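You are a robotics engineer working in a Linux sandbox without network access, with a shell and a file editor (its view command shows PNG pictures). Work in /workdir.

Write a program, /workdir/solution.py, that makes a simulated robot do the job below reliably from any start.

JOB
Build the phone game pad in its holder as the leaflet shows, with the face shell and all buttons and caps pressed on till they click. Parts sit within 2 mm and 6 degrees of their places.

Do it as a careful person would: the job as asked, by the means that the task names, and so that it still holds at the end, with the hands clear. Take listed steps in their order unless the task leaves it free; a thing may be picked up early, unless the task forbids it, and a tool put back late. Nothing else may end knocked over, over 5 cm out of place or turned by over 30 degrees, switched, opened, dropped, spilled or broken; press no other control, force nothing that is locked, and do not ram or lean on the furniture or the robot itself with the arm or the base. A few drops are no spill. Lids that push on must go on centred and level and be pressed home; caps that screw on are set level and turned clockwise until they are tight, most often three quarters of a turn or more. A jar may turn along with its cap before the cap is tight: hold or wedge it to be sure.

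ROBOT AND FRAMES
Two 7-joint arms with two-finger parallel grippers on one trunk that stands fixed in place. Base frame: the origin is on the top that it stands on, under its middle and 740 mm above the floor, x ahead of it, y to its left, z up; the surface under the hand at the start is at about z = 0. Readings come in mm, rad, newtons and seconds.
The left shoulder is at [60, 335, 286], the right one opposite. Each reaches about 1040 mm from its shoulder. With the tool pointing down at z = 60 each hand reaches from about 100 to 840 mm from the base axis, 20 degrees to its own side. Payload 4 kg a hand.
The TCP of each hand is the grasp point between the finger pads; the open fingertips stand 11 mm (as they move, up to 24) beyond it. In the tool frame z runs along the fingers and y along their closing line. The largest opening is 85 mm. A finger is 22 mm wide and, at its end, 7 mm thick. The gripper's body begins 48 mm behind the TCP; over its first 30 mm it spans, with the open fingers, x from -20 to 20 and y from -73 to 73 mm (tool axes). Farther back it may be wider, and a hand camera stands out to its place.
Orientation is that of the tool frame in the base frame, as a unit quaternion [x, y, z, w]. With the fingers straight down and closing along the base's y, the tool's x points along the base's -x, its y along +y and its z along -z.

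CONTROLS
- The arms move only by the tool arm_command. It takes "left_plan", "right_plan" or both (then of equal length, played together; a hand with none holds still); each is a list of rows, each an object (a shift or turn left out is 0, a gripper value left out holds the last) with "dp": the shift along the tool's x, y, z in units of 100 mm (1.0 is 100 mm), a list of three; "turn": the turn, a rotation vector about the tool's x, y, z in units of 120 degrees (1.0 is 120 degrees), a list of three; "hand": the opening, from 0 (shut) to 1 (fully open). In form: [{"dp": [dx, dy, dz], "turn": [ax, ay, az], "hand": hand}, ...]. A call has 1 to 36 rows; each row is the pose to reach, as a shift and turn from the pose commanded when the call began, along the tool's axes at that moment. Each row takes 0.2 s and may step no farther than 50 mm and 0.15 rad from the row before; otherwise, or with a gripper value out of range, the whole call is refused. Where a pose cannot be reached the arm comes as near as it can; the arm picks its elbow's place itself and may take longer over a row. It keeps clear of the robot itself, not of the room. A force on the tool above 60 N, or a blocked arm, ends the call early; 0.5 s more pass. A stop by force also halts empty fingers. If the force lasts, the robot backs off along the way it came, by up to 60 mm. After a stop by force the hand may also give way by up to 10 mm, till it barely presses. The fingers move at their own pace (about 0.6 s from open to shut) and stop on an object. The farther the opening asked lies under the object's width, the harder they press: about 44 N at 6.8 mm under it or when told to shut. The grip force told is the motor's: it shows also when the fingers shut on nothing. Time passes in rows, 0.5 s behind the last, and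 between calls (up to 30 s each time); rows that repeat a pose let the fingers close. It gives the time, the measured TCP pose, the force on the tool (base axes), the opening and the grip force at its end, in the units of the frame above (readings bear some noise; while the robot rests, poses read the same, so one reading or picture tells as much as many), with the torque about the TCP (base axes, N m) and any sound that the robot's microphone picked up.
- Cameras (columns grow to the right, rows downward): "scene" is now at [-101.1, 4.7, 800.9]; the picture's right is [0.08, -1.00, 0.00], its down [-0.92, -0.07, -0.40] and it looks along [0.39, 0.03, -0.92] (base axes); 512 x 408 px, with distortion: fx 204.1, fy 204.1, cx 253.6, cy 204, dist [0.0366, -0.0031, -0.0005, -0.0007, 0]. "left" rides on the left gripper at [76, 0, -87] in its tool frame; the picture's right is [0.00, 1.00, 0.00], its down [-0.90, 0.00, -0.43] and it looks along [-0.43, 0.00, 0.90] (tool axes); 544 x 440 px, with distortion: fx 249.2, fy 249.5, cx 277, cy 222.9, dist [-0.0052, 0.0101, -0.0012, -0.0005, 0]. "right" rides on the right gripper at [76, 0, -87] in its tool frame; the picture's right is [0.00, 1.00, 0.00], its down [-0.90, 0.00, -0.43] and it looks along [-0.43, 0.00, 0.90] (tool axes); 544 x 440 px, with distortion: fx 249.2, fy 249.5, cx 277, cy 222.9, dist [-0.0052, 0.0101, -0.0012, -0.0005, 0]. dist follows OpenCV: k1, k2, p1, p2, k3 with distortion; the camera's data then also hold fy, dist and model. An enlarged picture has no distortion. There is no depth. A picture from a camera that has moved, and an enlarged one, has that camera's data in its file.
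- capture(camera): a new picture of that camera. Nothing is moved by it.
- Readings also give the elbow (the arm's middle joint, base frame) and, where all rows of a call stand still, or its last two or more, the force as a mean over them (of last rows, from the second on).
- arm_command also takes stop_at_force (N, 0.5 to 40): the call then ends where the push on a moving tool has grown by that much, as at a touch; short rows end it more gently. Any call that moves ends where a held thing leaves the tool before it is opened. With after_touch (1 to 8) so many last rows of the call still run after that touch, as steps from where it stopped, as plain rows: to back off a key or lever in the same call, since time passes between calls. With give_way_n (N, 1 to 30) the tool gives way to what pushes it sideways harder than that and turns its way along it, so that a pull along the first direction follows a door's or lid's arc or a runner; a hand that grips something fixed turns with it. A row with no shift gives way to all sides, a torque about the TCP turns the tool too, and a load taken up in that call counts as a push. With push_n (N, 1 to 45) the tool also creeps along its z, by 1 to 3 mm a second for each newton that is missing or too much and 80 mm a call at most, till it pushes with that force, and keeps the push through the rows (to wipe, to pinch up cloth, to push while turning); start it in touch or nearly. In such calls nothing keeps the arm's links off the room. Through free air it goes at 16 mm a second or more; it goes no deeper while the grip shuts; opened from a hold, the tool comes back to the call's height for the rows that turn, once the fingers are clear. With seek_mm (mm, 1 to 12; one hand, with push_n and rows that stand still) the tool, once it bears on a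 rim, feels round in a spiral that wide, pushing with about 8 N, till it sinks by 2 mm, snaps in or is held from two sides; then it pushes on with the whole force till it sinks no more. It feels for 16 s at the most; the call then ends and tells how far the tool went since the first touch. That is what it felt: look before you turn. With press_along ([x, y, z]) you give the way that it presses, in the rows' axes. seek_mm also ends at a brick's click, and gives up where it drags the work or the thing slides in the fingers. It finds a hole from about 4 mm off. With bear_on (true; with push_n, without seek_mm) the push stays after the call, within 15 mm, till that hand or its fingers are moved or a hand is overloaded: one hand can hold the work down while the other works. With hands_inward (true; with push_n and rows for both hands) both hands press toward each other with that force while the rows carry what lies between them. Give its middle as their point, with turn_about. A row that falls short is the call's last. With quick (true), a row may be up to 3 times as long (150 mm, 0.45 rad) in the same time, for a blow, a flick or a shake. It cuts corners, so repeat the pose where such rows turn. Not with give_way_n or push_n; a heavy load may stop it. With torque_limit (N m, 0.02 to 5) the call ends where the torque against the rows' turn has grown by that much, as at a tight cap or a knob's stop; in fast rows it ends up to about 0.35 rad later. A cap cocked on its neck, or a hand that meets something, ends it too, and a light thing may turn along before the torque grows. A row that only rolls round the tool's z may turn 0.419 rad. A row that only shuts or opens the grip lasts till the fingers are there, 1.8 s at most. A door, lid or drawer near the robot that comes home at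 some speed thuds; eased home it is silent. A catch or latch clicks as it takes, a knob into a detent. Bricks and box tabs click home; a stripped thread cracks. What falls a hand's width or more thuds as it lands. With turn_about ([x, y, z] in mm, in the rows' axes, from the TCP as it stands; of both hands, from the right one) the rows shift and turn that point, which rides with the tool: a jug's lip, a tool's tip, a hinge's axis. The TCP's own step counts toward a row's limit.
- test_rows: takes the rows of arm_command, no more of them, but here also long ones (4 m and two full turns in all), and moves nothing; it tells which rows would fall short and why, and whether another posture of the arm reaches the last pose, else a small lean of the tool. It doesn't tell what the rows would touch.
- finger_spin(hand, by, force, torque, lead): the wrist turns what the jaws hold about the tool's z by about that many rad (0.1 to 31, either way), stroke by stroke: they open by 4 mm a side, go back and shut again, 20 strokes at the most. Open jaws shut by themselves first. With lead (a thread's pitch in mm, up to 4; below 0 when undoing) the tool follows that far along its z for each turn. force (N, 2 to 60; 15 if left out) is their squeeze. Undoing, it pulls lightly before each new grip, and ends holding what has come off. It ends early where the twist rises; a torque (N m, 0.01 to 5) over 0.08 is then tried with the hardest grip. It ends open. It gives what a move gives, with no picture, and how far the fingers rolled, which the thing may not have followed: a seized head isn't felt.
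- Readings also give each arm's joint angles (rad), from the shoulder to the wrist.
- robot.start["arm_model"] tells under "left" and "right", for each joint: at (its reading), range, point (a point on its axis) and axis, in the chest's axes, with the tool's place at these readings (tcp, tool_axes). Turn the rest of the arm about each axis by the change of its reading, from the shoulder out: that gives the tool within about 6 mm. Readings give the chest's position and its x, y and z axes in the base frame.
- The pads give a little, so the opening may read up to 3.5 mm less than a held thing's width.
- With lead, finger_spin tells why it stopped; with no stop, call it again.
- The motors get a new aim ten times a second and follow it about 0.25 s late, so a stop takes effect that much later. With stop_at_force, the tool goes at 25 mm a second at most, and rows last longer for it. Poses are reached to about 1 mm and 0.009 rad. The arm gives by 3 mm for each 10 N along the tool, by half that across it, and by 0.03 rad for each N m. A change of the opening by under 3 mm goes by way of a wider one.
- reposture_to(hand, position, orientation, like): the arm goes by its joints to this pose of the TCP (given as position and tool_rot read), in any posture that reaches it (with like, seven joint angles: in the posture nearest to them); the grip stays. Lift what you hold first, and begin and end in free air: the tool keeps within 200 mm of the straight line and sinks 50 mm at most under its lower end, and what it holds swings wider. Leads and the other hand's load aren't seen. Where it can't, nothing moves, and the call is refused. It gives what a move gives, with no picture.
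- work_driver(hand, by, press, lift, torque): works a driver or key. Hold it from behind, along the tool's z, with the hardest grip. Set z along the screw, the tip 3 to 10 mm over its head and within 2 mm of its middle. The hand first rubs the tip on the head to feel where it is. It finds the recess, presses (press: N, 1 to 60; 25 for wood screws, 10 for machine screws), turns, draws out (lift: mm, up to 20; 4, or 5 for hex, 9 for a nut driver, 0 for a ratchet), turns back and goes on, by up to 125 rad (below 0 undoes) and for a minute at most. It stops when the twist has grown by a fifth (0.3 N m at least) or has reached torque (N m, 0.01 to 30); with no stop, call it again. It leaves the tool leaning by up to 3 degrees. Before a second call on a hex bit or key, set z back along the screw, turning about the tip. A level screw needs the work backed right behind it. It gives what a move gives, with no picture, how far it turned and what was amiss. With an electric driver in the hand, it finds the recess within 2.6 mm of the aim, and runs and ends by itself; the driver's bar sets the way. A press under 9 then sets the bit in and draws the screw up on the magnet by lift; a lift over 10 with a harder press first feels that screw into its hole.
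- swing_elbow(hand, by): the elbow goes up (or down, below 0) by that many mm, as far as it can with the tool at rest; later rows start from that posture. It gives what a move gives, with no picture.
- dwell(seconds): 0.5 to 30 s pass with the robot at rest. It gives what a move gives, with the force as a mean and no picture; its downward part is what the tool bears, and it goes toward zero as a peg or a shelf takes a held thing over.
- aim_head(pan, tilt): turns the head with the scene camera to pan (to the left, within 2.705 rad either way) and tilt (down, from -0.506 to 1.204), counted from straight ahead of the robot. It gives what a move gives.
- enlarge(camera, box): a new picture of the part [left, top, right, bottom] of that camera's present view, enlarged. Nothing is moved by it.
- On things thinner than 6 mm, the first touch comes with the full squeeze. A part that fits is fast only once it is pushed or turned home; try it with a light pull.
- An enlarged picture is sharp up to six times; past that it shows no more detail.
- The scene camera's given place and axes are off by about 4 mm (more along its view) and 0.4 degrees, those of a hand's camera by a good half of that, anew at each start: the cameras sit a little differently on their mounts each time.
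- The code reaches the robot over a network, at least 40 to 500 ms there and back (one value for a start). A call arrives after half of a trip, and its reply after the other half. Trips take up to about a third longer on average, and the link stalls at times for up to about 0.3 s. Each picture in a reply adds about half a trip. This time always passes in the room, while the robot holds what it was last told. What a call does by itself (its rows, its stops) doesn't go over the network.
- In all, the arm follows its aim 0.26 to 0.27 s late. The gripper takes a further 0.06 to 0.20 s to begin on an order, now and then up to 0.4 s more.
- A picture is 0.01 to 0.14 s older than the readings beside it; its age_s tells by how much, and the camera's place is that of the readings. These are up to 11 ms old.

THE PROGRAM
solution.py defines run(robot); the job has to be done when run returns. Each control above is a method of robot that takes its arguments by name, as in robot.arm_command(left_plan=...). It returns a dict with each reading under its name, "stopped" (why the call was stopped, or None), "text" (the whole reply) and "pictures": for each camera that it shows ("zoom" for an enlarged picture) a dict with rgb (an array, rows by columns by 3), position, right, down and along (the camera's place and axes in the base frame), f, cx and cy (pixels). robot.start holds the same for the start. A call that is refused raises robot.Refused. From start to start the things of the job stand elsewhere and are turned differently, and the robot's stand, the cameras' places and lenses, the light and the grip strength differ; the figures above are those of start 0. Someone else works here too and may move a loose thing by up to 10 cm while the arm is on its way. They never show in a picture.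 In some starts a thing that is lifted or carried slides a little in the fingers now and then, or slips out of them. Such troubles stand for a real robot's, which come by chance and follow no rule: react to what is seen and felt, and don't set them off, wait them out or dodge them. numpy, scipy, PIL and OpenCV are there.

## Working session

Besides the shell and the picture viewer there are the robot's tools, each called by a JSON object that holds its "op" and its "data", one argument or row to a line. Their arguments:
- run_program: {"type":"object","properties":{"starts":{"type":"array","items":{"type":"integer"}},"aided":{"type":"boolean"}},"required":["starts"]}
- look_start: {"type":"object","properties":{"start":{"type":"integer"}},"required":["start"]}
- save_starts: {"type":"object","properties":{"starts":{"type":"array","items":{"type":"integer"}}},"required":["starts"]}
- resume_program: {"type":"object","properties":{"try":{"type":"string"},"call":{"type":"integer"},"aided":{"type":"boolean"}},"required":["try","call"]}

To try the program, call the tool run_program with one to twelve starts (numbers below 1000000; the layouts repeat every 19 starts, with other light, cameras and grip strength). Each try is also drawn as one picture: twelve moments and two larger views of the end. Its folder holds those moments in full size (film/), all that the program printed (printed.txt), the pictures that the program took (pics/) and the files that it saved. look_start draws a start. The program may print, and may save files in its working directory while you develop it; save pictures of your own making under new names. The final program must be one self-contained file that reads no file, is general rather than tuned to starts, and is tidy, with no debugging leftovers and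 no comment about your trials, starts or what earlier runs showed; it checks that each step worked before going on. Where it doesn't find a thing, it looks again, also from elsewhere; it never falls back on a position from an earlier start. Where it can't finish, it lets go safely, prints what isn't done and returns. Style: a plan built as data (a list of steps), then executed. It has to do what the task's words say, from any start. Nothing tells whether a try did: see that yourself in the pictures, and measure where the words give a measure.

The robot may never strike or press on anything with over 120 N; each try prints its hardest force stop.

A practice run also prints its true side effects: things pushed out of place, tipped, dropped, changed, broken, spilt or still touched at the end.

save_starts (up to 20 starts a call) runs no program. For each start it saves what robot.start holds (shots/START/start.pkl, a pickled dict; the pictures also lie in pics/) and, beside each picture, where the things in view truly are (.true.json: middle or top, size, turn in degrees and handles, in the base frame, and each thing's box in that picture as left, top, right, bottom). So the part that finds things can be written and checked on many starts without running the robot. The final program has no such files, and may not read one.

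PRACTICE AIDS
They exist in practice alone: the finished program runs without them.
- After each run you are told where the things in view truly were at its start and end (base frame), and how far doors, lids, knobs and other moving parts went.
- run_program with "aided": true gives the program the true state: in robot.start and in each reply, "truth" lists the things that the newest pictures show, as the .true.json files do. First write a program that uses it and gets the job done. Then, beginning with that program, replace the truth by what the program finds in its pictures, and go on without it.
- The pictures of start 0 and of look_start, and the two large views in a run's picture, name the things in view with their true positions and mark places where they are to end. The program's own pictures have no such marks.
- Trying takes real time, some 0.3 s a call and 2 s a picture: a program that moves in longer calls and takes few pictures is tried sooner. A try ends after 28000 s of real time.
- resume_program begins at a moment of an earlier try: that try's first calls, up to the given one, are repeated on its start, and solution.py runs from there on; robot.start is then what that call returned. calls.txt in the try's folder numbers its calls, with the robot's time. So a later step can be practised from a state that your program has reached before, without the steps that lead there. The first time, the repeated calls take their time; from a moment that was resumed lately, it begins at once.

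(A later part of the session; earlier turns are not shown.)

```bash
cd /workdir && cat src/c_vision.py
```

```text
# ---------------------------------------------------------------- seeing

class View:
    """An undistorted picture with its camera's pose."""

    def __init__(self, picture, correction=np.eye(4)):
        self.rgb = picture['rgb']
        self.told = np.eye(4)
        self.told[:3] = np.array([picture[k] for k in ('right', 'down', 'along', 'position')]).T
        self.camera = self.told @ correction
        self.f, self.centre = picture['f'], np.array([picture['cx'], picture['cy']])
        self.size = np.array(self.rgb.shape[1::-1])
        self.blockers = []

    @property
    def eye(self):
        return self.camera[:3, 3]

    def project(self, points):
        v = (points - self.eye) @ self.camera[:3, :3]
        return self.f * v[..., :2] / np.maximum(v[..., 2:], 1.0) + self.centre

    def shows(self, points, border=3):
        uv = self.project(points)
        seen = ((uv > border) & (uv < self.size - 1 - border)).all(-1)
        for solid in self.blockers:
            seen &= ~solid.hides(points, self.eye, 0.7)
        return seen

    def sample(self, uv, image):
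        uv = uv.astype(np.float32)
        return cv2.remap(image, uv[..., 0], uv[..., 1], cv2.INTER_LINEAR, borderMode=cv2.BORDER_REPLICATE)

    def smoothed(self, sigma):
        return cv2.GaussianBlur(self.rgb.astype(np.float32), (0, 0), sigma)

    def scale(self, point):
        """Pixels for each mm at this point."""
        return self.f / ((point - self.eye) @ self.camera[:3, 2])


def tints_of(rgb):
    log = np.log(np.float32(rgb) + 10)
    return np.stack([log[..., 1], log[..., 0] - log[..., 1], log[..., 2] - log[..., 1]], -1)


def likeness(tints, tint):
    """From 0 to 1: how well the tints match one, which glare may have made paler and brighter."""
    hue, seen = np.float32(tint[1:]) - NEUTRAL, tints[..., 1:] - NEUTRAL
    full = np.clip(seen @ hue / (hue @ hue + 1e-6), 0.45 if norm(hue) > 0.1 else 1.0, 1.3)
    off = norm(seen - full[..., None] * hue) / (0.045 + 0.12 * norm(hue))
    light = (tints[..., 0] - tint[0] - 0.5 * norm(hue) * np.maximum(1 - full, 0)) / (0.24 + 0.1 * norm(hue))
    return np.exp(-0.5 * (off ** 2 + light ** 2))


def visible_edges(view, shape, place):
    """The points and directions, in the shape's frame, of those edges that the view shows."""
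    edges = shape.edges
    eye = carry(inv(place), view.eye)
    ray = eye - edges[:, :3]
    first, second = ((side * ray).sum(1) > 0.06 * norm(ray) for side in (edges[:, 6:9], edges[:, 9:]))
    bend = (edges[:, 6:9] * edges[:, 9:]).sum(1)
    edges = edges[(first != second) | first & ((bend < 0.8) | (bend > 0.9999))]
    for solid in shape.solids:
        edges = edges[~solid.hides(edges[:, :3], eye)]
    edges = edges[view.shows(carry(place, edges[:, :3]))]
    return edges[:, :3], edges[:, 3:6]


def edge_maps(image):
    """For each of 16 directions a map, from 0 to 1, of the edges across it."""
    gx, gy = np.gradient(np.log(image + 15), axis=(0, 1))
    slopes = np.array([norm(gx * np.cos(a) + gy * np.sin(a)) for a in np.arange(16) * PI / 16])
    slopes = np.maximum(slopes - np.roll(slopes, 8, 0), 0)
    return [cv2.GaussianBlur((s / (s + 0.03)).astype(np.float32), (0, 0), 0.9) for s in slopes]


def map_for(along):
    """Which of the edge maps show edges that run in these directions."""
    return np.round((np.arctan2(along[:, 1], along[:, 0]) + PI / 2) * 16 / PI).astype(int) % 16


def search(view, shape, guess, reach, turn):
    """The upright pose, within this reach and turn of the guess, at which the edges match best."""
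    scale = view.scale(guess[:3, 3])
    grain = max(reach / 22, 0.3, 0.8 / scale)
    steps = int(reach / grain)
    half = int((shape.radius + 1.2 * shape.height) / grain) + steps + 4
    level = guess[2, 3] + shape.height
    axis = np.arange(-half, half + 1) * grain
    xs, ys = np.meshgrid(guess[0, 3] + axis, guess[1, 3] + axis, indexing='ij')
    uv = view.project(np.dstack([xs, ys, np.full_like(xs, level)]))
    maps = edge_maps(view.sample(uv, view.smoothed(max(0.6, 0.6 * grain * scale))))
    turn = min(turn, shape.period / 2)
    best = (guess, 0.0)
    for yaw in np.linspace(-turn, turn, 2 * int(np.ceil(turn * shape.radius / grain / 2)) + 1):
        place = guess @ pose(yaw=yaw)
        points, along = visible_edges(view, shape, place)
        if len(points) < len(shape.edges) / 8:
            continue
        ray, along = carry(place, points) - view.eye, along @ place[:3, :3].T
        flat = view.eye + ray * (level - view.eye[2]) / ray[:, 2:]
        cells = np.round((flat[:, :2] - guess[:2, 3]) / grain).astype(int) + half - steps
        cells = np.clip(cells, 0, 2 * (half - steps))
        total = sum(maps[b][i:i + 2 * steps + 1, j:j + 2 * steps + 1] for b, (i, j) in zip(map_for(along), cells))
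        i, j = np.unravel_index(total.argmax(), total.shape)
        if total[i, j] / len(points) > best[1]:
            best = (pose((i - steps) * grain, (j - steps) * grain) @ place, total[i, j] / len(points))
    return best


def edge_offsets(view, shape, place, reach):
    """Looks for the shape's edges in the picture, up to reach to either side of each.

    Gives the edges' points, their normals in the picture, the pixels found and a weight for each.
    """
    points, along = visible_edges(view, shape, place)
    if len(points) < 8:
        raise Trouble('the %s is out of view' % shape.name)
    uv = view.project(carry(place, points))
    tangent = view.project(carry(place, points + 0.3 * along)) - uv
    normal = tangent[:, ::-1] * [1, -1] / norm(tangent)[:, None]
    span = max(reach * view.scale(place[:3, 3]), 1.5)
    s = np.arange(-np.ceil(span) - 2, np.ceil(span) + 2.1, 0.5)
    image = view.smoothed(max(0.8, span / 7))
    across = uv[:, None] + s[:, None] * normal[:, None]
    profile = np.mean([view.sample(across + k * tangent[:, None], image) for k in (-1, 0, 1)], 0)
    slope = norm(profile[:, 2:] - profile[:, :-2])
    slope /= norm(profile.mean(1))[:, None] + 20
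    s = s[1:-1]
    peak = (slope[:, 1:-1] >= slope[:, :-2]) & (slope[:, 1:-1] > slope[:, 2:])
    k = (peak * slope[:, 1:-1] * np.exp(-(s[1:-1] / span) ** 2)).argmax(1) + 1
    before, top, after = (slope[np.arange(len(k)), k + d] for d in (-1, 0, 1))
    offset = s[k] + np.clip(0.25 * (before - after) / (before - 2 * top + after - 1e-9), -0.5, 0.5)
    weight = top ** 2 / (top ** 2 + 0.012 ** 2) * peak.any(1)
    return points, normal, uv + offset[:, None] * normal, weight


def solve(misfit, weight, spread, tolerance):
    """Robust least squares for small changes; spread is how large each change may be expected."""
    x = np.zeros(len(spread))
    now = misfit(x)
    slope = np.array([(misfit(d * 1e-3) - now) * 1e3 for d in np.diag(spread)]).T
    for _ in range(6):
        w = weight / (1 + ((now + slope @ x) / tolerance) ** 2) / tolerance ** 2
        x = -np.linalg.solve(slope.T @ (slope * w[:, None]) + np.eye(len(x)), slope.T @ (w * now))
    return x * spread


UPRIGHT = (3, 3, 0, 0, 0, 0.1)
FREE = (3, 3, 3, 0.1, 0.1, 0.1)


def fit(views, shape, place, spread=UPRIGHT, reaches=(1.2, 0.8, 0.5, 0.4), tolerance=0.35):
    """Fits the shape's pose to pictures; also gives the share of its edges found within the tolerance."""
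    def misfit(x):
        return np.concatenate([((view.project(carry(place @ twist(x), points)) - found) * normal).sum(1) / scale
                               for view, scale, (points, normal, found, _) in zip(views, scales, edges)])

    spread = np.array(spread) * [1, 1, 1, 1, 1, shape.period > 0]
    scales = [view.scale(place[:3, 3]) for view in views]
    for reach in reaches:
        edges = [edge_offsets(view, shape, place, reach) for view in views]
        weight = np.concatenate([e[3] for e in edges])
        change = solve(misfit, weight, spread, reach / 2)
        share = np.mean(weight * (np.abs(misfit(change)) < max(tolerance, 1.0 / min(scales))))
        place = place @ twist(change)
    return place, share


def recognise(view, shape, guess, reach, turn):
    """The pose of a shape that lies near the guess, or turned by half, and the share of its edges found."""
    found = []
    for half in (0, PI) if shape.period > PI else (0,):
        place, share = fit([view], shape, search(view, shape, guess @ pose(yaw=half), reach, turn)[0])
        greys = [view.sample(view.project(carry(place, points))[None], view.smoothed(1)).sum(-1) for points in shape.even]
        doubt = 0.03 * half / PI + 3 * sum(grey.std() / grey.mean() for grey in greys)
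        found.append((share - doubt, place, share))
    log('recognise', shape.name, [round(f[0], 2) for f in found])  #D
    return max(found, key=lambda f: f[0])[1:]


def calibrate(views, shape, place, freedom, doubt=0.1):
    """The correction of a camera's mount and the shape's pose, from views of a fixed thing.

    Also gives, for each view, the share of the edges that then lie where they should.
    """
    def best_fit(view):
        guesses = (search(view, shape, place @ pose(z=z), 25, 0.06)[0] for z in range(-12, 13, 3))
        return max((fit([view], shape, guess, FREE, (2, 2, 1.2, 0.8, 0.5)) for guess in guesses), key=lambda f: f[1])[0]

    def misfits(x):
        for view, (points, normal, found, _) in zip(views, edges):
            view.camera = view.told @ correction @ twist(x[:6])
            seen = view.project(carry(place @ twist(x[6:]), points))
            yield ((seen - found) * normal).sum(1) / view.scale(place[:3, 3])

    correction, spread = np.eye(4), np.r_[4, 4, 6, 0.007, 0.007, 0.007, freedom]
    edges = [edge_offsets(view, shape, best_fit(view), 0.5) for view in views]
    for tolerance, reach in ((5, 0), (1, 0), (0.4, 0), (0.4, 1.2), (0.3, 0.8), (0.2, 0.5)):
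        if reach:
            edges = [edge_offsets(view, shape, place, reach) for view in views]
        weights = [e[3] for e in edges]
        trusted = min(1, (tolerance / doubt) ** 2) * np.concatenate(weights)
        change = solve(lambda x: np.concatenate(list(misfits(x))), trusted, spread, tolerance)
        shares = [np.mean(weight * (np.abs(misfit) < 0.4)) for weight, misfit in zip(weights, misfits(change))]
        correction, place = correction @ twist(change[:6]), place @ twist(change[6:])
    return correction, place, np.array(shares)


def odds_of(view, shape, mat, point):
    """For each tint of the shape, a map of the log odds that a pixel shows it and not the surroundings.

    A colour belongs to the surroundings if the picture has more of it than the shape could account for.
    """
    def cells(tints):
        return tuple(np.clip((tints - [2.3, -2, -2]) / [0.1, 0.025, 0.025], 0, [33, 159, 159]).round().astype(int).T)

    def density(tints, blur):
        counts = np.zeros((34, 160, 160), np.float32)
        np.add.at(counts, cells(tints), 1 / len(tints))
        return ndimage.gaussian_filter(counts, blur)

    def lit(tint):
        shade, full, mirror = grid(np.linspace(-1.1, 0.3, 15), np.linspace(0.35, 1.45, 30), np.linspace(0, 1, 5)).reshape(-1, 3).T
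        hue = NEUTRAL + np.outer(full, tint[1:] - NEUTRAL) - np.outer(mirror * (1 if tint is SILVER else -0.5 * np.minimum(shade, 0)), NEUTRAL)
        return density(mat + np.c_[tint[0] + shade, hue], 1.2 + 2 * norm(tint[1:] - NEUTRAL))

    tints = tints_of(view.smoothed(1)).reshape(-1, 3)
    own = 2 * (shape.size * view.scale(point)) ** 2 / len(tints) / (2 * PI) ** 1.5
    usual = np.maximum(density(tints[::5], 1) - own * (not shape.large), 1e-5)
    if shape.large:
        usual = np.minimum(usual, 1e-4)
    usual += 0.3 * density(mat + np.outer(np.linspace(-1.2, 0.4, 17), [1, 0, 0]), 1)
    seen = cells(tints)
    return {tint: np.clip(np.log(lit(tint)[seen] / usual[seen] + 1e-9), -2, 2).reshape(view.rgb.shape[:2])
            for tint in {piece.tint for piece in shape.pieces}}


def silhouette(view, solids):
    """The pixels that the solids cover."""
    mask = np.zeros(view.rgb.shape[:2], np.uint8)
    for solid in solids:
        cv2.fillConvexPoly(mask, cv2.convexHull(np.int32(view.project(solid.corners).clip(-9999, 9999))), 1)
    return mask


def gather(views, shape, point, reach, solids):
    """The places, within reach of a point and outside the solids, where the views' odds agree best."""
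    axis = np.arange(-reach, reach + 1, 2.0)
    cells = grid(point[0] + axis, point[1] + axis, np.arange(1, 56, 2.0))
    flat = cells.reshape(len(axis), -1, 3)
    odds = [np.where(view.shows(flat), view.sample(view.project(flat), np.max(list(view.odds.values()), 0)), 0.5)
            for view in views]
    odds = np.maximum(np.min(odds, 0), 0).reshape(cells.shape[:3]) * (np.sum(np.array(odds) != 0.5, 0) > 1).reshape(cells.shape[:3])
    for solid in solids:
        near = ((cells > solid.bounds[0] - 1) & (cells < solid.bounds[1] + 1)).all(-1) & (odds > 0)
        odds[near] *= solid.distance(cells[near]) > 1
    odds = ndimage.gaussian_filter(odds, np.array([1, 1, 0]) * shape.radius / 7 + 1)
    peaks = (odds > max(0.1, odds.max() / 3)) & (odds == ndimage.maximum_filter(odds, int(shape.size) + 2))
    log('gather', np.sort(odds[peaks])[::-1][:4], odds.max())  #D
    return cells[peaks][np.argsort(-odds[peaks])[:3]]


class Matcher:
    """Rates poses of a shape round a point by the colours and edges that a view shows there."""

    def __init__(self, view, shape, point, reach):
        self.view, self.shape = view, shape
        grain = max(0.5, shape.size / 25, 1 / view.scale(point))
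        self.zoom, self.steps = grain * view.scale(point), int(1.6 * reach / grain)
        self.half, self.middle = int(1.4 * shape.size / grain) + 2, view.project(point)
        axis = np.arange(-self.half - self.steps, self.half + self.steps + 1)
        uv = self.middle + self.zoom * grid(axis, axis)
        maps = edge_maps(view.sample(uv, view.smoothed(0.5 * self.zoom)))
        maps += [view.sample(uv, cv2.GaussianBlur(view.odds[piece.tint], (0, 0), 0.7 * self.zoom)) for piece in shape.pieces]
        self.windows = sliding_window_view(np.array(maps), [2 * self.steps + 1] * 2, (1, 2))

    def rate(self, place, shifts):
        """The ratings of a pose, moved by each of the shifts."""
        view, shape = self.view, self.shape.tumbled
        points, along = visible_edges(view, shape, place)
        along = view.project(carry(place, points + along)) - view.project(carry(place, points))
        kinds, weights = map_for(along), np.full(len(points), 1 / (len(points) + 10))
        eye = carry(inv(place), view.eye)
        for k, piece in enumerate(shape.pieces):
            area = piece.faces[:, 3:] @ eye / norm(eye)
            seen = area > 0
            for other in shape.pieces:
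                if other is not piece:
                    seen[seen] = ~other.hides(piece.faces[seen, :3], eye, 0)
            points, kinds = np.r_[points, piece.faces[seen, :3]], np.r_[kinds, np.full(seen.sum(), 16 + k)]
            weights = np.r_[weights, 0.2 * area[seen] / shape.area]
        cells = np.round((view.project(carry(place, points)) - self.middle) / self.zoom).astype(int) + self.half
        ratings = np.tensordot(np.float32(weights), self.windows[kinds, *np.clip(cells, 0, 2 * self.half).T], 1)
        middle = carry(place, shape.middle)
        moves = (view.project(middle + shifts) - view.project(middle)) / self.zoom + self.steps
        return view.sample(moves[None, :, ::-1], ratings)[0]


def bevel_shows(views, shape, place):
    """Whether the upper end of a plain part that stands at this pose has a bevel round it."""
    def contrast(view, inset):
        points = edge[:, :3] - inset * edge[:, 6:9]
        uv, ahead = (view.project(carry(place, points + k * edge[:, 3:6])) for k in (0, 0.3))
        normal = (ahead - uv)[:, ::-1] * [1, -1] / norm(ahead - uv)[:, None]
        a, b = view.sample(np.array([uv - 0.6 * normal, uv + 0.6 * normal]), view.smoothed(0.7))
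        return np.sqrt(norm(a - b) / (norm(a + b) / 2 + 20)).mean()

    edge = rim(shape.body.outline, shape.height, 1, gap=0.5)
    outer, inner = (max(np.mean([contrast(view, inset) for view in views]) for inset in insets)
                    for insets in ((0, 0.15), (1, 1.25, 1.5, 1.75)))
    log('bevel', (inner / outer) ** 2)  #D
    return inner > 0.62 * outer


def attitude(views, shape, point):
    """The pose of a shape that lies anyhow near a point, and a rating of how well the views bear it out."""
    def best_shift(place, shifts):
        ratings = np.mean([matcher.rate(place, shifts) for matcher in matchers], 0)
        return ratings.max(), pose(*shifts[ratings.argmax()]) @ place

    def refined(place):
        try:
            place, share = fit(views, shape.tumbled, place, (3, 3, 3, 0.2, 0.2, 0.2), reaches, 0.2)
        except Trouble:
            return -1, place
        return (share + best_shift(place, np.zeros((1, 3)))[0]) / 2, place

    reach = 4 + (0.6 if shape.large else 0.3) * shape.size
    reaches = (5, 4, 3, 2, 2, 1.2, 0.8, 0.5) if shape.large else (2, 1.5, 1, 0.7, 0.5, 0.3)
    matchers = [Matcher(view, shape, point, reach) for view in views]
    axis = np.linspace(-reach, reach, 37 if shape.large else 23)
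    shifts = grid(axis, axis, axis[np.abs(axis) < 22]).reshape(-1, 3)
    turns = np.arange(0, (shape.period or 0.1) - 0.01, PI / 4 if shape is CROSS else PI / 2)
    lies = [lean(tilt) @ pose(yaw=turn) for tilt in np.radians([55, 90, 130]) for turn in turns]
    lies = [(lie, yaw) for lie in lies for yaw in np.arange(20) * PI / 10] * (not shape.large)
    lies += [(lie, yaw) for lie in (np.eye(4), DOWN)[:2 - shape.large] for yaw in np.arange(0, shape.period or 0.1, 3.5 / shape.radius)]
    found = sorted((best_shift(pose(*point, yaw) @ lie @ pose(*-shape.middle), shifts) for lie, yaw in lies), key=lambda f: -f[0])
    rating, place = max((refined(place) for _, place in found[:10]), key=lambda f: f[0])
    flips = [pose(yaw=PI)] if shape.large else [lean(PI), DOWN]
    rivals = [(rating, place)] + [refined(place @ pose(*shape.middle) @ flip @ pose(*-shape.middle)) for flip in flips]
    log('attitude', np.array([found[0][0]] + [r[0] for r in rivals]))  #D
    rating, place = max(rivals, key=lambda f: f[0])
    if shape.plain and abs(place[2, 2]) > 0.94:
        x, y, z = carry(place, shape.middle) - shape.middle
        place = pose(x, y, z * (z > 3), yaw_of(place))
        if bevel_shows(views, shape, place):
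            place = place @ shape.overturn
    return place, rating


AHEAD, BEHIND, ASIDE = 800, 60, 900
CELL_X, CELL_Y = np.mgrid[AHEAD:-BEHIND:-2, ASIDE:-ASIDE:-2] - 0.5


class Overhead(View):
    """Pictures taken from one place, joined into a view straight down with a pixel for each mm of table.

    Its maps have a cell for each 2 mm; free marks the cells in which the table is in plain sight.
    """

    def __init__(self, views, hiding):
        x, y, z = views[0].eye
        rgb = np.zeros((AHEAD + BEHIND, 2 * ASIDE, 3), np.uint8)
        super().__init__({'rgb': rgb, 'right': (0, -1, 0), 'down': (-1, 0, 0), 'along': (0, 0, -1),
                          'position': (x, y, z), 'f': z, 'cx': ASIDE - y, 'cy': AHEAD - x})
        shown = np.zeros(rgb.shape[:2], bool)
        for view in views:
            lens = np.array([[view.f, 0, view.centre[0]], [0, view.f, view.centre[1]], [0, 0, 1]])
            mapping = lens @ view.camera[:3, :3].T @ [[0, -1, AHEAD - x], [-1, 0, ASIDE - y], [0, 0, -z]]
            source = np.dstack([view.rgb, np.pad(np.full(view.size[::-1] - 4, 255, np.uint8), 2)])
            flat = cv2.warpPerspective(source, mapping, rgb.shape[1::-1], flags=cv2.INTER_LINEAR | cv2.WARP_INVERSE_MAP)
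            inside = flat[..., 3] == 255
            rgb[inside] = flat[inside, :3]
            shown |= inside
        self.tints = tints_of(cv2.resize(rgb, None, fx=0.5, fy=0.5, interpolation=cv2.INTER_AREA))
        self.free = shown[::2, ::2] & shown[1::2, 1::2]
        self.cover(hiding, 6)
        self.plain = None

    def silhouette(self, solids, margin):
        mask = np.zeros(self.free.shape, np.uint8)
        for solid in solids:
            if solid.bounds[0][2] < self.eye[2] - 30:
                corners = np.minimum(solid.corners, [np.inf, np.inf, self.eye[2] - 30])
                cv2.fillConvexPoly(mask, cv2.convexHull(np.int32(self.project(corners) / 2)), 1)
        return cv2.dilate(mask, np.ones((margin + 1, margin + 1))) > 0

    def cover(self, solids, margin):
        self.free &= ~self.silhouette(solids, margin)

    def level(self, sure):
        """Takes the mat's colour and shading out of the tints; most of the sure cells show the mat."""
        usual = np.median(self.tints[self.free & sure], 0)
        off = cv2.blur(self.tints, (3, 3)) - usual
        self.plain = self.free & (norm(off[..., 1:]) < 0.055) & (np.abs(off[..., 0]) < 0.7)
        weight = np.float32(ndimage.binary_erosion(self.plain, iterations=2))[..., None]
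        total = cv2.GaussianBlur(np.dstack([off * weight, weight]), (0, 0), 14)
        self.tints = self.tints - usual - total[..., :3] / (total[..., 3:] + 1e-3)

    def colour_match(self, shape, place):
        """How well the picture has the shape's colours at this pose."""
        matches = []
        for tint, points in shape.patches:
            uv = (self.project(carry(place, points))[None] - 0.5) / 2
            matches.append(np.median(likeness(self.sample(uv, self.tints), tint)))
        return np.mean(matches)

    def blobs(self, shape, count):
        """Up to count places on the table at which the picture has the shape's main colour."""
        tint, points = shape.patches[0]
        alike = cv2.GaussianBlur(np.float32(likeness(self.tints, tint) * self.free), (0, 0), shape.radius / 6 + 0.5)
        peaks = np.argwhere((alike > 0.12) & (alike == ndimage.maximum_filter(alike, int(shape.radius) + 2)))
        cells = sorted(map(tuple, peaks), key=lambda c: -alike[c])[:count]
        rays = [np.array([CELL_X[cell], CELL_Y[cell], 0]) - self.eye for cell in cells]
        return [self.eye + ray * (1 - (shape.rest + points[0, 2]) / self.eye[2]) for ray in rays]

    def sightings(self, shape, count):
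        """Up to count poses at which the shape may stand, each with a score from 0 to 1."""
        found = []
        for x, y, _ in self.blobs(shape, count):
            place, edges = search(self, shape, pose(x, y, shape.rest), 4 + 0.4 * shape.radius, PI)
            turns = (0, PI) if shape.period > PI and len(shape.patches) > 1 else (0,)
            colour, turn = max((self.colour_match(shape, place @ pose(yaw=t)), t) for t in turns)
            found.append((edges * np.sqrt(colour), place @ pose(yaw=turn)))
        return found
```

```bash
cd /workdir && cat src/d_robot.py src/e_table.py
```

```text
# ---------------------------------------------------------------- the robot

WIDEST = 85.0
PATIENCE = 3000.0                 # the seconds after which the job is given up
MAST = [Prism(circle(52), 0, 70), box(-60, 62, -33, 33, 0, 135), rod((0, 0, 130), (-210, 0, 750), 24)]


def fingertip(width):
    """How far the fingertips stand beyond the TCP at this opening."""
    return min(23.8, np.sqrt(58.5 ** 2 - (width / 2 - 5) ** 2) - 34.2)


def skin(solid, gap):
    """Points all over the surface of a box."""
    axes = [np.linspace(a, b, int(np.ceil((b - a) / gap)) + 1) for a, b in zip(*solid.bounds)]
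    points = np.stack(np.meshgrid(*axes), -1).reshape(-1, 3)
    return points[solid.distance(points) > -0.01]


Hand = namedtuple('Hand', 'solids fingers body')


@lru_cache(None)
def hand_model(width):
    """The hand at an opening, in the tool's frame: its solids, and points on fingers and body."""
    tip, half = fingertip(width), width / 2
    knuckle = 58 + 15 * width / WIDEST
    fingers = [box(-11, 11, y, y + 7.3, tip - 36, tip) for y in (half, -half - 7.3)]
    links = [box(-14, 14, y, y + 24, -48, tip - 34) for y in (half, -half - 24)]
    body = [box(-20, 20, -knuckle, knuckle, -78, -42), box(-36, 36, -50, 50, -145, -78)]
    camera = [box(40, 92, -56, 56, -108, -74), box(36, 92, -25, 25, -150, -108)]
    return Hand(fingers + links + body, np.vstack([skin(s, 3) for s in fingers]),
                np.vstack([skin(s, 14) for s in links + body + camera]))


class Arm:
    """One arm with its hand and camera: what it can reach, and its moves."""

    def __init__(self, rig, side):
        self.rig, self.side = rig, side
        start = rig.robot.start
        model, chest = start['arm_model'][side], np.array(start['chest position'])
        self.zero, self.limits = np.array(model['at']), np.array(model['range'])
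        self.pivots, self.axes = model['point'] + chest, model['axis'] / norm(model['axis'])[:, None]
        self.flange = np.eye(4)
        self.flange[:3] = np.c_[np.transpose(model['tool_axes']), model['tcp'] + chest]
        self.base = self.pivots[0, :2]
        self.outward = np.sign(self.base[1])
        self.lens = View(start['pictures'][side])
        self.mount = inv(self.tool) @ self.lens.told       # the camera's pose in the tool's frame
        self.correction = np.eye(4)       # of the camera's place on its mount
        self.offset = np.eye(4)           # between the camera's told place and the tool's readings
        self.aim = self.tool              # the pose last commanded
        self.holder = None                # where this arm has the holder
        self.mat = None                   # the mat's colour in its camera
        self.parked = self.joints

    def read(self, name):
        return np.array(self.rig.readings[self.side + '_' + name], float)

    @property
    def tool(self):
        place = np.eye(4)
        place[:3] = np.c_[Rotation.from_quat(self.read('tool_rot')).as_matrix(), self.read('position')]
        return place

    @property
    def joints(self):
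        return self.read('joint angles')

    @property
    def width(self):
        return float(np.clip(self.read('grip_width'), 0, WIDEST))

    def forward(self, joints):
        """The tool's pose, and the joints' pivots and axes, in a posture."""
        place, pivots, axes = np.eye(4), [], []
        for pivot, axis, angle in zip(self.pivots, self.axes, joints - self.zero):
            pivots.append(carry(place, pivot))
            axes.append(place[:3, :3] @ axis)
            turn = twist([0, 0, 0, *axis * angle])
            turn[:3, 3] = pivot - carry(turn, pivot)
            place = place @ turn
        return place @ self.flange, np.array(pivots), np.array(axes)

    def may_reach(self, target):
        """Whether the wrist would be neither too near the shoulder nor too far from it."""
        return 235 < norm(carry(target, [0, 0, -310]) - [*self.base, self.pivots[1, 2]]) < 725

    def bearing(self, point):
        """The direction in which a point lies from the arm's base."""
        return np.arctan2(point[1] - self.base[1], point[0] - self.base[0])

    def posture(self, target):
        """The joint angles that reach a pose with the elbow up, or None."""
        if not self.may_reach(target):
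            return None
        bearing = self.bearing(carry(target, [0, 0, -310]))
        sense = -self.outward
        joints = np.array([sense * bearing, 0.4, 0, 1.9, 0, 0.9, sense * wrap(yaw_of(target) - bearing)])
        for _ in range(25):
            tool, pivots, axes = self.forward(joints)
            error = np.r_[(target - tool)[:3, 3] / 300, untwist(target @ inv(tool))[3:], -joints[2]]
            if np.abs(error).max() < 3e-4:
                if np.cos(joints[4]) < 0:
                    joints[4:] = joints[4] + PI, -joints[5], joints[6] + PI
                joints[4:] = wrap(joints[4:])
                inside = (joints > self.limits[:, 0] + 0.02) & (joints < self.limits[:, 1] - 0.02)
                return joints if inside.all() and abs(joints[6]) < 2.9 else None
            slope = np.r_[np.cross(axes, tool[:3, 3] - pivots).T / 300, axes.T, np.eye(7)[2:3]]
            change = np.linalg.solve(slope.T @ slope + 1e-5 * np.eye(7), slope.T @ error)
            joints += change / max(1, np.abs(change).max() / 0.5)
        return None

    def bones(self, joints):
        """The tool's pose, and the ends of the links: base, shoulder, elbow, wrist and hand."""
        tool, pivots, _ = self.forward(joints)
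        ends = [[*self.base, 0], [*self.base, pivots[1, 2]], pivots[3], pivots[5], carry(tool, [0, 0, -175])]
        return tool, np.array(ends)

    def solids(self, joints):
        """The links from the base on, and the hand, in a posture."""
        tool, ends = self.bones(joints)
        links = [rod(a, b, radius, 0.9 * radius) for a, b, radius in zip(ends, ends[1:], (47, 56, 52, 47))]
        return links + [s.at(tool) for s in hand_model(round(self.width)).solids]

    def command(self, name, **arguments):
        try:
            return self.rig.call(name, **arguments)
        finally:
            self.aim = self.tool

    def send(self, poses, width=None, **options):
        """Runs one call through the poses; tells why it ended early, if it did."""
        back = inv(self.aim)
        rows = [{'dp': (v[:3] / 100).tolist(), 'turn': (v[3:] / np.radians(120)).tolist()}
                for v in (untwist(back @ p) for p in poses)]
        if width is not None:
            rows[0]['hand'] = float(np.clip(width / WIDEST, 0, 1))
        reply = self.command('arm_command', **{self.side + '_plan': rows}, **options)
        if any('out of reach' in key for key in reply):
            raise Trouble('the %s arm falls short' % self.side)
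        if not reply['stopped'] and 'push_n' not in options:
            self.aim = between(poses[-1], self.tool, 0.3)
        return reply['stopped']

    def way(self, target, step):
        """The poses on the straight way to a target."""
        change = untwist(inv(self.aim) @ target)
        count = int(np.clip(np.ceil(max(norm(change[:3]) / step, norm(change[3:]) / 0.1)), 1, 36))
        return [between(self.aim, target, (k + 1) / count) for k in range(count)]

    def move(self, target, step=20, width=None):
        stopped = self.send(self.way(target, step), width)
        if stopped:
            raise Trouble('the %s arm stopped: %s' % (self.side, stopped))

    def settle(self, target, within=0.4):
        """Moves to a pose and corrects the level error that is left."""
        for _ in range(4):
            self.move(target)
            if apart(self.tool, target) < within:
                break

    def feel(self, target, force, step=3):
        """Moves toward a pose till the push has grown by the force; tells whether it has."""
        return bool(self.send(self.way(target, step), stop_at_force=force))

    def seek(self):
        """Feels round for the place at which the held thing sinks in."""
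        self.send([self.aim] * 2, push_n=10, seek_mm=3)

    def open_to(self, width):
        self.send([self.aim], width)

    def swing(self, joints, target):
        """Goes by the joints to a posture and its pose, in stages if the robot refuses it at one go."""
        try:
            reply = self.command('reposture_to', hand=self.side, position=target[:3, 3].tolist(), like=joints.tolist(),
                                 orientation=Rotation.from_matrix(target[:3, :3]).as_quat().tolist())
        except Refusal:
            halfway = (self.joints + joints) / 2
            log('refused', self.joints, joints)  #D
            if np.abs(joints - halfway).max() < 0.15:
                raise
            self.swing(halfway, self.forward(halfway)[0])
            return self.swing(joints, target)
        if reply['stopped']:
            raise Trouble('the %s arm stopped: %s' % (self.side, reply['stopped']))

    def sight(self, tool):
        """The view that the camera would have with the tool at a pose."""
        view = copy(self.lens)
        view.camera = tool @ self.mount
        view.blockers = [s.at(tool) for s in hand_model(round(self.width)).solids]
        return view

    def look(self, points):
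        """An enlarged picture of these points."""
        sight = self.sight(self.tool)
        view = View(self.rig.enlarge(self.side, sight, points))
        view.camera = self.offset @ view.told @ self.correction
        view.blockers = sight.blockers
        RECORD.append((self.side, self.tool, self.width, cv2.imencode('.jpg', view.rgb, [1, 95, cv2.IMWRITE_JPEG_SAMPLING_FACTOR, cv2.IMWRITE_JPEG_SAMPLING_FACTOR_444])[1], view.told, view.camera, view.f, view.centre))  #D
        return view


KEYS = {'truth', 'left_mean force', 'right_mean force'}  #D


class Rig:
    """The whole robot, with its newest readings."""

    def __init__(self, robot):
        self.robot, self.readings = robot, dict(robot.start)
        self.arms = [Arm(self, 'left'), Arm(self, 'right')]
        self.sounds = []
        self.deadline = robot.start['clock'] + PATIENCE
        KEYS.update(robot.start)  #D

    def call(self, name, **arguments):
        if self.readings['clock'] > self.deadline:
            raise Overdue('the job takes too long')
        try:
            reply = getattr(self.robot, name)(**arguments)
        except self.robot.Refused as refusal:
            raise Refusal('%s was refused: %s' % (name, refusal))
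        self.readings.update(reply)
        self.sounds += re.findall('snap|pop', str(reply.get('heard', '')))
        self.calls = getattr(self, 'calls', 0) + 1  #D
        news = {k: reply[k] for k in set(reply) - KEYS if not any(w in k for w in ('joints allow', 'times; it has', 'stopped (', 'stopped in row', 'taken'))}  #D
        if news:  #D
            log('>>', news)  #D
        if reply['stopped'] and 'as much as was asked' not in reply['stopped']:  #D
            log('>> stopped', reply['stopped'][:250])  #D
        if 'left the tool' in (reply['stopped'] or ''):
            raise Slip('the part slipped out of the fingers')
        return reply

    def other(self, arm):
        return self.arms[arm is self.arms[0]]

    def enlarge(self, camera, view, points):
        """The enlarged picture of that part of a camera's view in which the points lie."""
        uv = np.clip(view.project(points), 0, view.size)
        zoom = np.clip(((uv.max(0) - uv.min(0) + 12) / view.size).max(), 1 / 6, 1)
        half = view.size * zoom / 2
        middle = np.clip((uv.min(0) + uv.max(0)) / 2, half, view.size - half)
        frame = [int(round(v)) for v in (*middle - half, *middle + half)]
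        return self.call('enlarge', camera=camera, box=frame)['pictures']['zoom']


# ---------------------------------------------------------------- the table

@dataclass(eq=False)
class Thing:
    shape: Shape
    place: np.ndarray
    astray: bool = False          # it has toppled or lies on something
    doubtful: bool = False        # it may have toppled, and has to be looked at from several sides

    @property
    def body(self):
        return self.shape.body.at(self.place)

    def overlaps(self, other):
        """Whether the two could not both lie where they are thought to."""
        def intrudes(a, b):
            middle = carry(inv(b.place), a.place[:3, 3]) * [1, 1, 0] + [0, 0, 1]
            return b.shape.body.distance(middle) < a.shape.spans[0][1] / 2 - 1
        twins = self.shape is other.shape and apart(self.place, other.place) < 15
        return twins or intrudes(self, other) or intrudes(other, self)


def largest(marks):
    """The largest connected run or patch of the marks."""
    labels, count = ndimage.label(marks)
    if not count:
        raise Trouble('the head camera does not show the work place')
    return labels == np.bincount(labels[marks]).argmax()


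def footprints(solids, margin):
    """The cells of the table that lie under these solids or within the margin."""
    mask = np.zeros(CELL_X.shape, np.uint8)
    for solid in solids:
        cells = ((ASIDE, AHEAD) - solid.corners[:, 1::-1]) / 2
        cv2.fillConvexPoly(mask, cv2.convexHull(np.int32(cells)), 1)
    return cv2.dilate(mask, np.ones((margin + 1, margin + 1))) > 0


class Table:
    """What is known of the work place, at first from a view of the head camera."""

    def __init__(self, view):
        self.mat = self.find_mat(view)
        back, left = CELL_X[self.mat].max(), CELL_Y[self.mat].max()
        walls = [box(back + 15, 2000, -2000, 2000, 0, 2000), box(-2000, 2000, left + 15, 2000, 0, 2000)]
        self.tall = MAST + walls + [self.find_leaflet(view)]
        self.holder = self.find_holder(view)
        self.stands = []
        self.loose = []
        self.built = {}           # for each step done, its part's pose in the holder's frame
        self.mistaken = []        # sightings that a closer look did not bear out
        self.upset = set()        # the shapes of which a part may have toppled
        self.unseen = self.mat.copy()

    @staticmethod
    def find_mat(view):
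        near = (CELL_X > 0) & (CELL_X < 650)
        view.level(near & (CELL_X < 450) & (np.abs(CELL_Y) < 350))
        across = (view.plain & near).sum(0) > 0.25 * (view.free & near).sum(0) + 3
        across = largest(ndimage.binary_closing(ndimage.binary_opening(across, iterations=5), iterations=15))
        along = largest(view.plain[:, across].sum(1) > 0.15 * view.free[:, across].sum(1))
        return along[:, None] & across

    def find_leaflet(self, view):
        """A solid round the leaflet, which leans back from its foot."""
        paper = np.pad(view.tints[..., 0] > 0.2, ((1, 0), (0, 0)), constant_values=True)
        paper = ndimage.binary_fill_holes(paper)[1:] & self.mat & (CELL_X > 350)
        paper = ndimage.maximum_filter(largest(ndimage.minimum_filter(paper, 41)), 41)
        cells = np.c_[CELL_X[paper], CELL_Y[paper]]
        left, right = (cells[(cells @ (-1, side)).argmax()] for side in (0.5, -0.5))
        (dx, dy), half = left - right, norm(left - right) / 2 + 3
        upright = pose(*(left + right) / 2, 0, np.arctan2(-dx, dy)) @ twist([0, 0, 0, PI / 2, 0, 0])
        return Prism(np.array([(-3, 0), (195, 0), (195, 270), (125, 270)]), -half, half).at(upright)

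    @staticmethod
    def find_holder(view):
        """The holder's pose; its side for the thumb sticks faces the robot."""
        score, place = max(view.sightings(HOLDER, 3), key=lambda s: s[0], default=(0, None))
        if score < 0.3:
            raise Trouble('the holder is not seen')
        return pose(*place[:2, 3], 0, wrap(yaw_of(place) + PI / 2, PI) - PI / 2)

    def fixed(self, finely=False):
        pad = [solid.at(self.holder @ place) for step, place in self.built.items()
               for solid in (step.shape.floor + step.shape.solids if finely else [step.shape.body])]
        return self.tall + pad + [s.at(self.holder) for s in [HOLDER.body] + HOLDER.solids]

    def solids(self, but=None):
        fixed = self.fixed(finely=but is not None and but.astray)
        return fixed + self.stands + [thing.body for thing in self.loose if thing is not but]

    def seat(self, step):
        """A step's seat in the holder's frame."""
        return next((place for done, place in self.built.items() if done.shape is step.onto), np.eye(4)) @ step.seat

    def pending(self):
        return [step for step in PLAN if step not in self.built]

    def missing(self):
        return Counter(step.shape for step in self.pending()) - Counter(thing.shape for thing in self.loose)

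    def distractions(self):
        """The known solids that could be taken for a lost part."""
        pad = [step.shape.body.at(self.holder @ place) for step, place in self.built.items() if not step.shape.large]
        walls = [wall.at(self.holder) for wall in HOLDER.solids]
        return MAST[:2] + pad + walls + self.stands + [thing.body for thing in self.loose]

    def thing_at(self, shape, place):
        """The thing for a pose that was found from several sides."""
        lowest, middle = carry(place, shape.points)[:, 2].min(), carry(place, shape.middle)
        on_stand = shape.rest and abs(lowest - shape.rest) < 3 and clearance(middle[None], self.stands, 8) < 8
        if tilt_of(place) < (0.05 if shape.large else 0.35) and (lowest < 3.5 or on_stand):
            return Thing(shape, pose(*middle[:2], shape.rest if on_stand else 0, yaw_of(place)))
        return Thing(shape, pose(z=-lowest if lowest < 2 else 0) @ place, astray=True)

    def find_parts(self, view):
        """Adds those of the missing parts that the view shows, the large ones and those on stands first."""
        view.free &= self.mat
        view.cover(self.fixed(), 2)
        if view.free.sum() < 500:
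            return
        self.unseen &= ~ndimage.binary_erosion(view.free, iterations=5)
        view.level(view.free)
        for first in (True, False):
            view.cover([thing.body for thing in self.loose] + ([] if first else self.stands), 4)
            found = [(score, Thing(shape, place, doubtful=shape in self.upset))
                     for shape, count in self.missing().items() if (shape.large or shape.rest > 0) == first
                     for score, place in view.sightings(shape, count + 5)]
            for score, thing in sorted(found, key=lambda f: -f[0]):
                known = self.loose + [t for t in self.mistaken if t.shape is thing.shape]
                if score > 0.4 and self.missing()[thing.shape] and not any(thing.overlaps(t) for t in known):
                    self.loose.append(thing)
            self.note_stands()

    def note_stands(self):
        """The board comes on a block and the rubbers on a rail; both stay when the parts are taken."""
        board, rubbers = ([t.place for t in self.loose if t.shape is s and t.place[2, 3] == s.rest] for s in (BOARD, RUBBER))
        stands = [box(-66, 66, -23.5, 23.5, -11, 0).at(place) for place in board]
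        if len(rubbers) == 2 and apart(*rubbers) < 90:
            middle, (dx, dy) = (rubbers[0] + rubbers[1])[:2, 3] / 2, (rubbers[0] - rubbers[1])[:2, 3]
            stands.append(box(-58, 58, -15, 15, 0, 11).at(pose(*middle, 0, np.arctan2(dy, dx))))
        self.stands = stands + [s for s in self.stands if clearance(s.corners.mean(0)[None], stands, 1) > 0]
```

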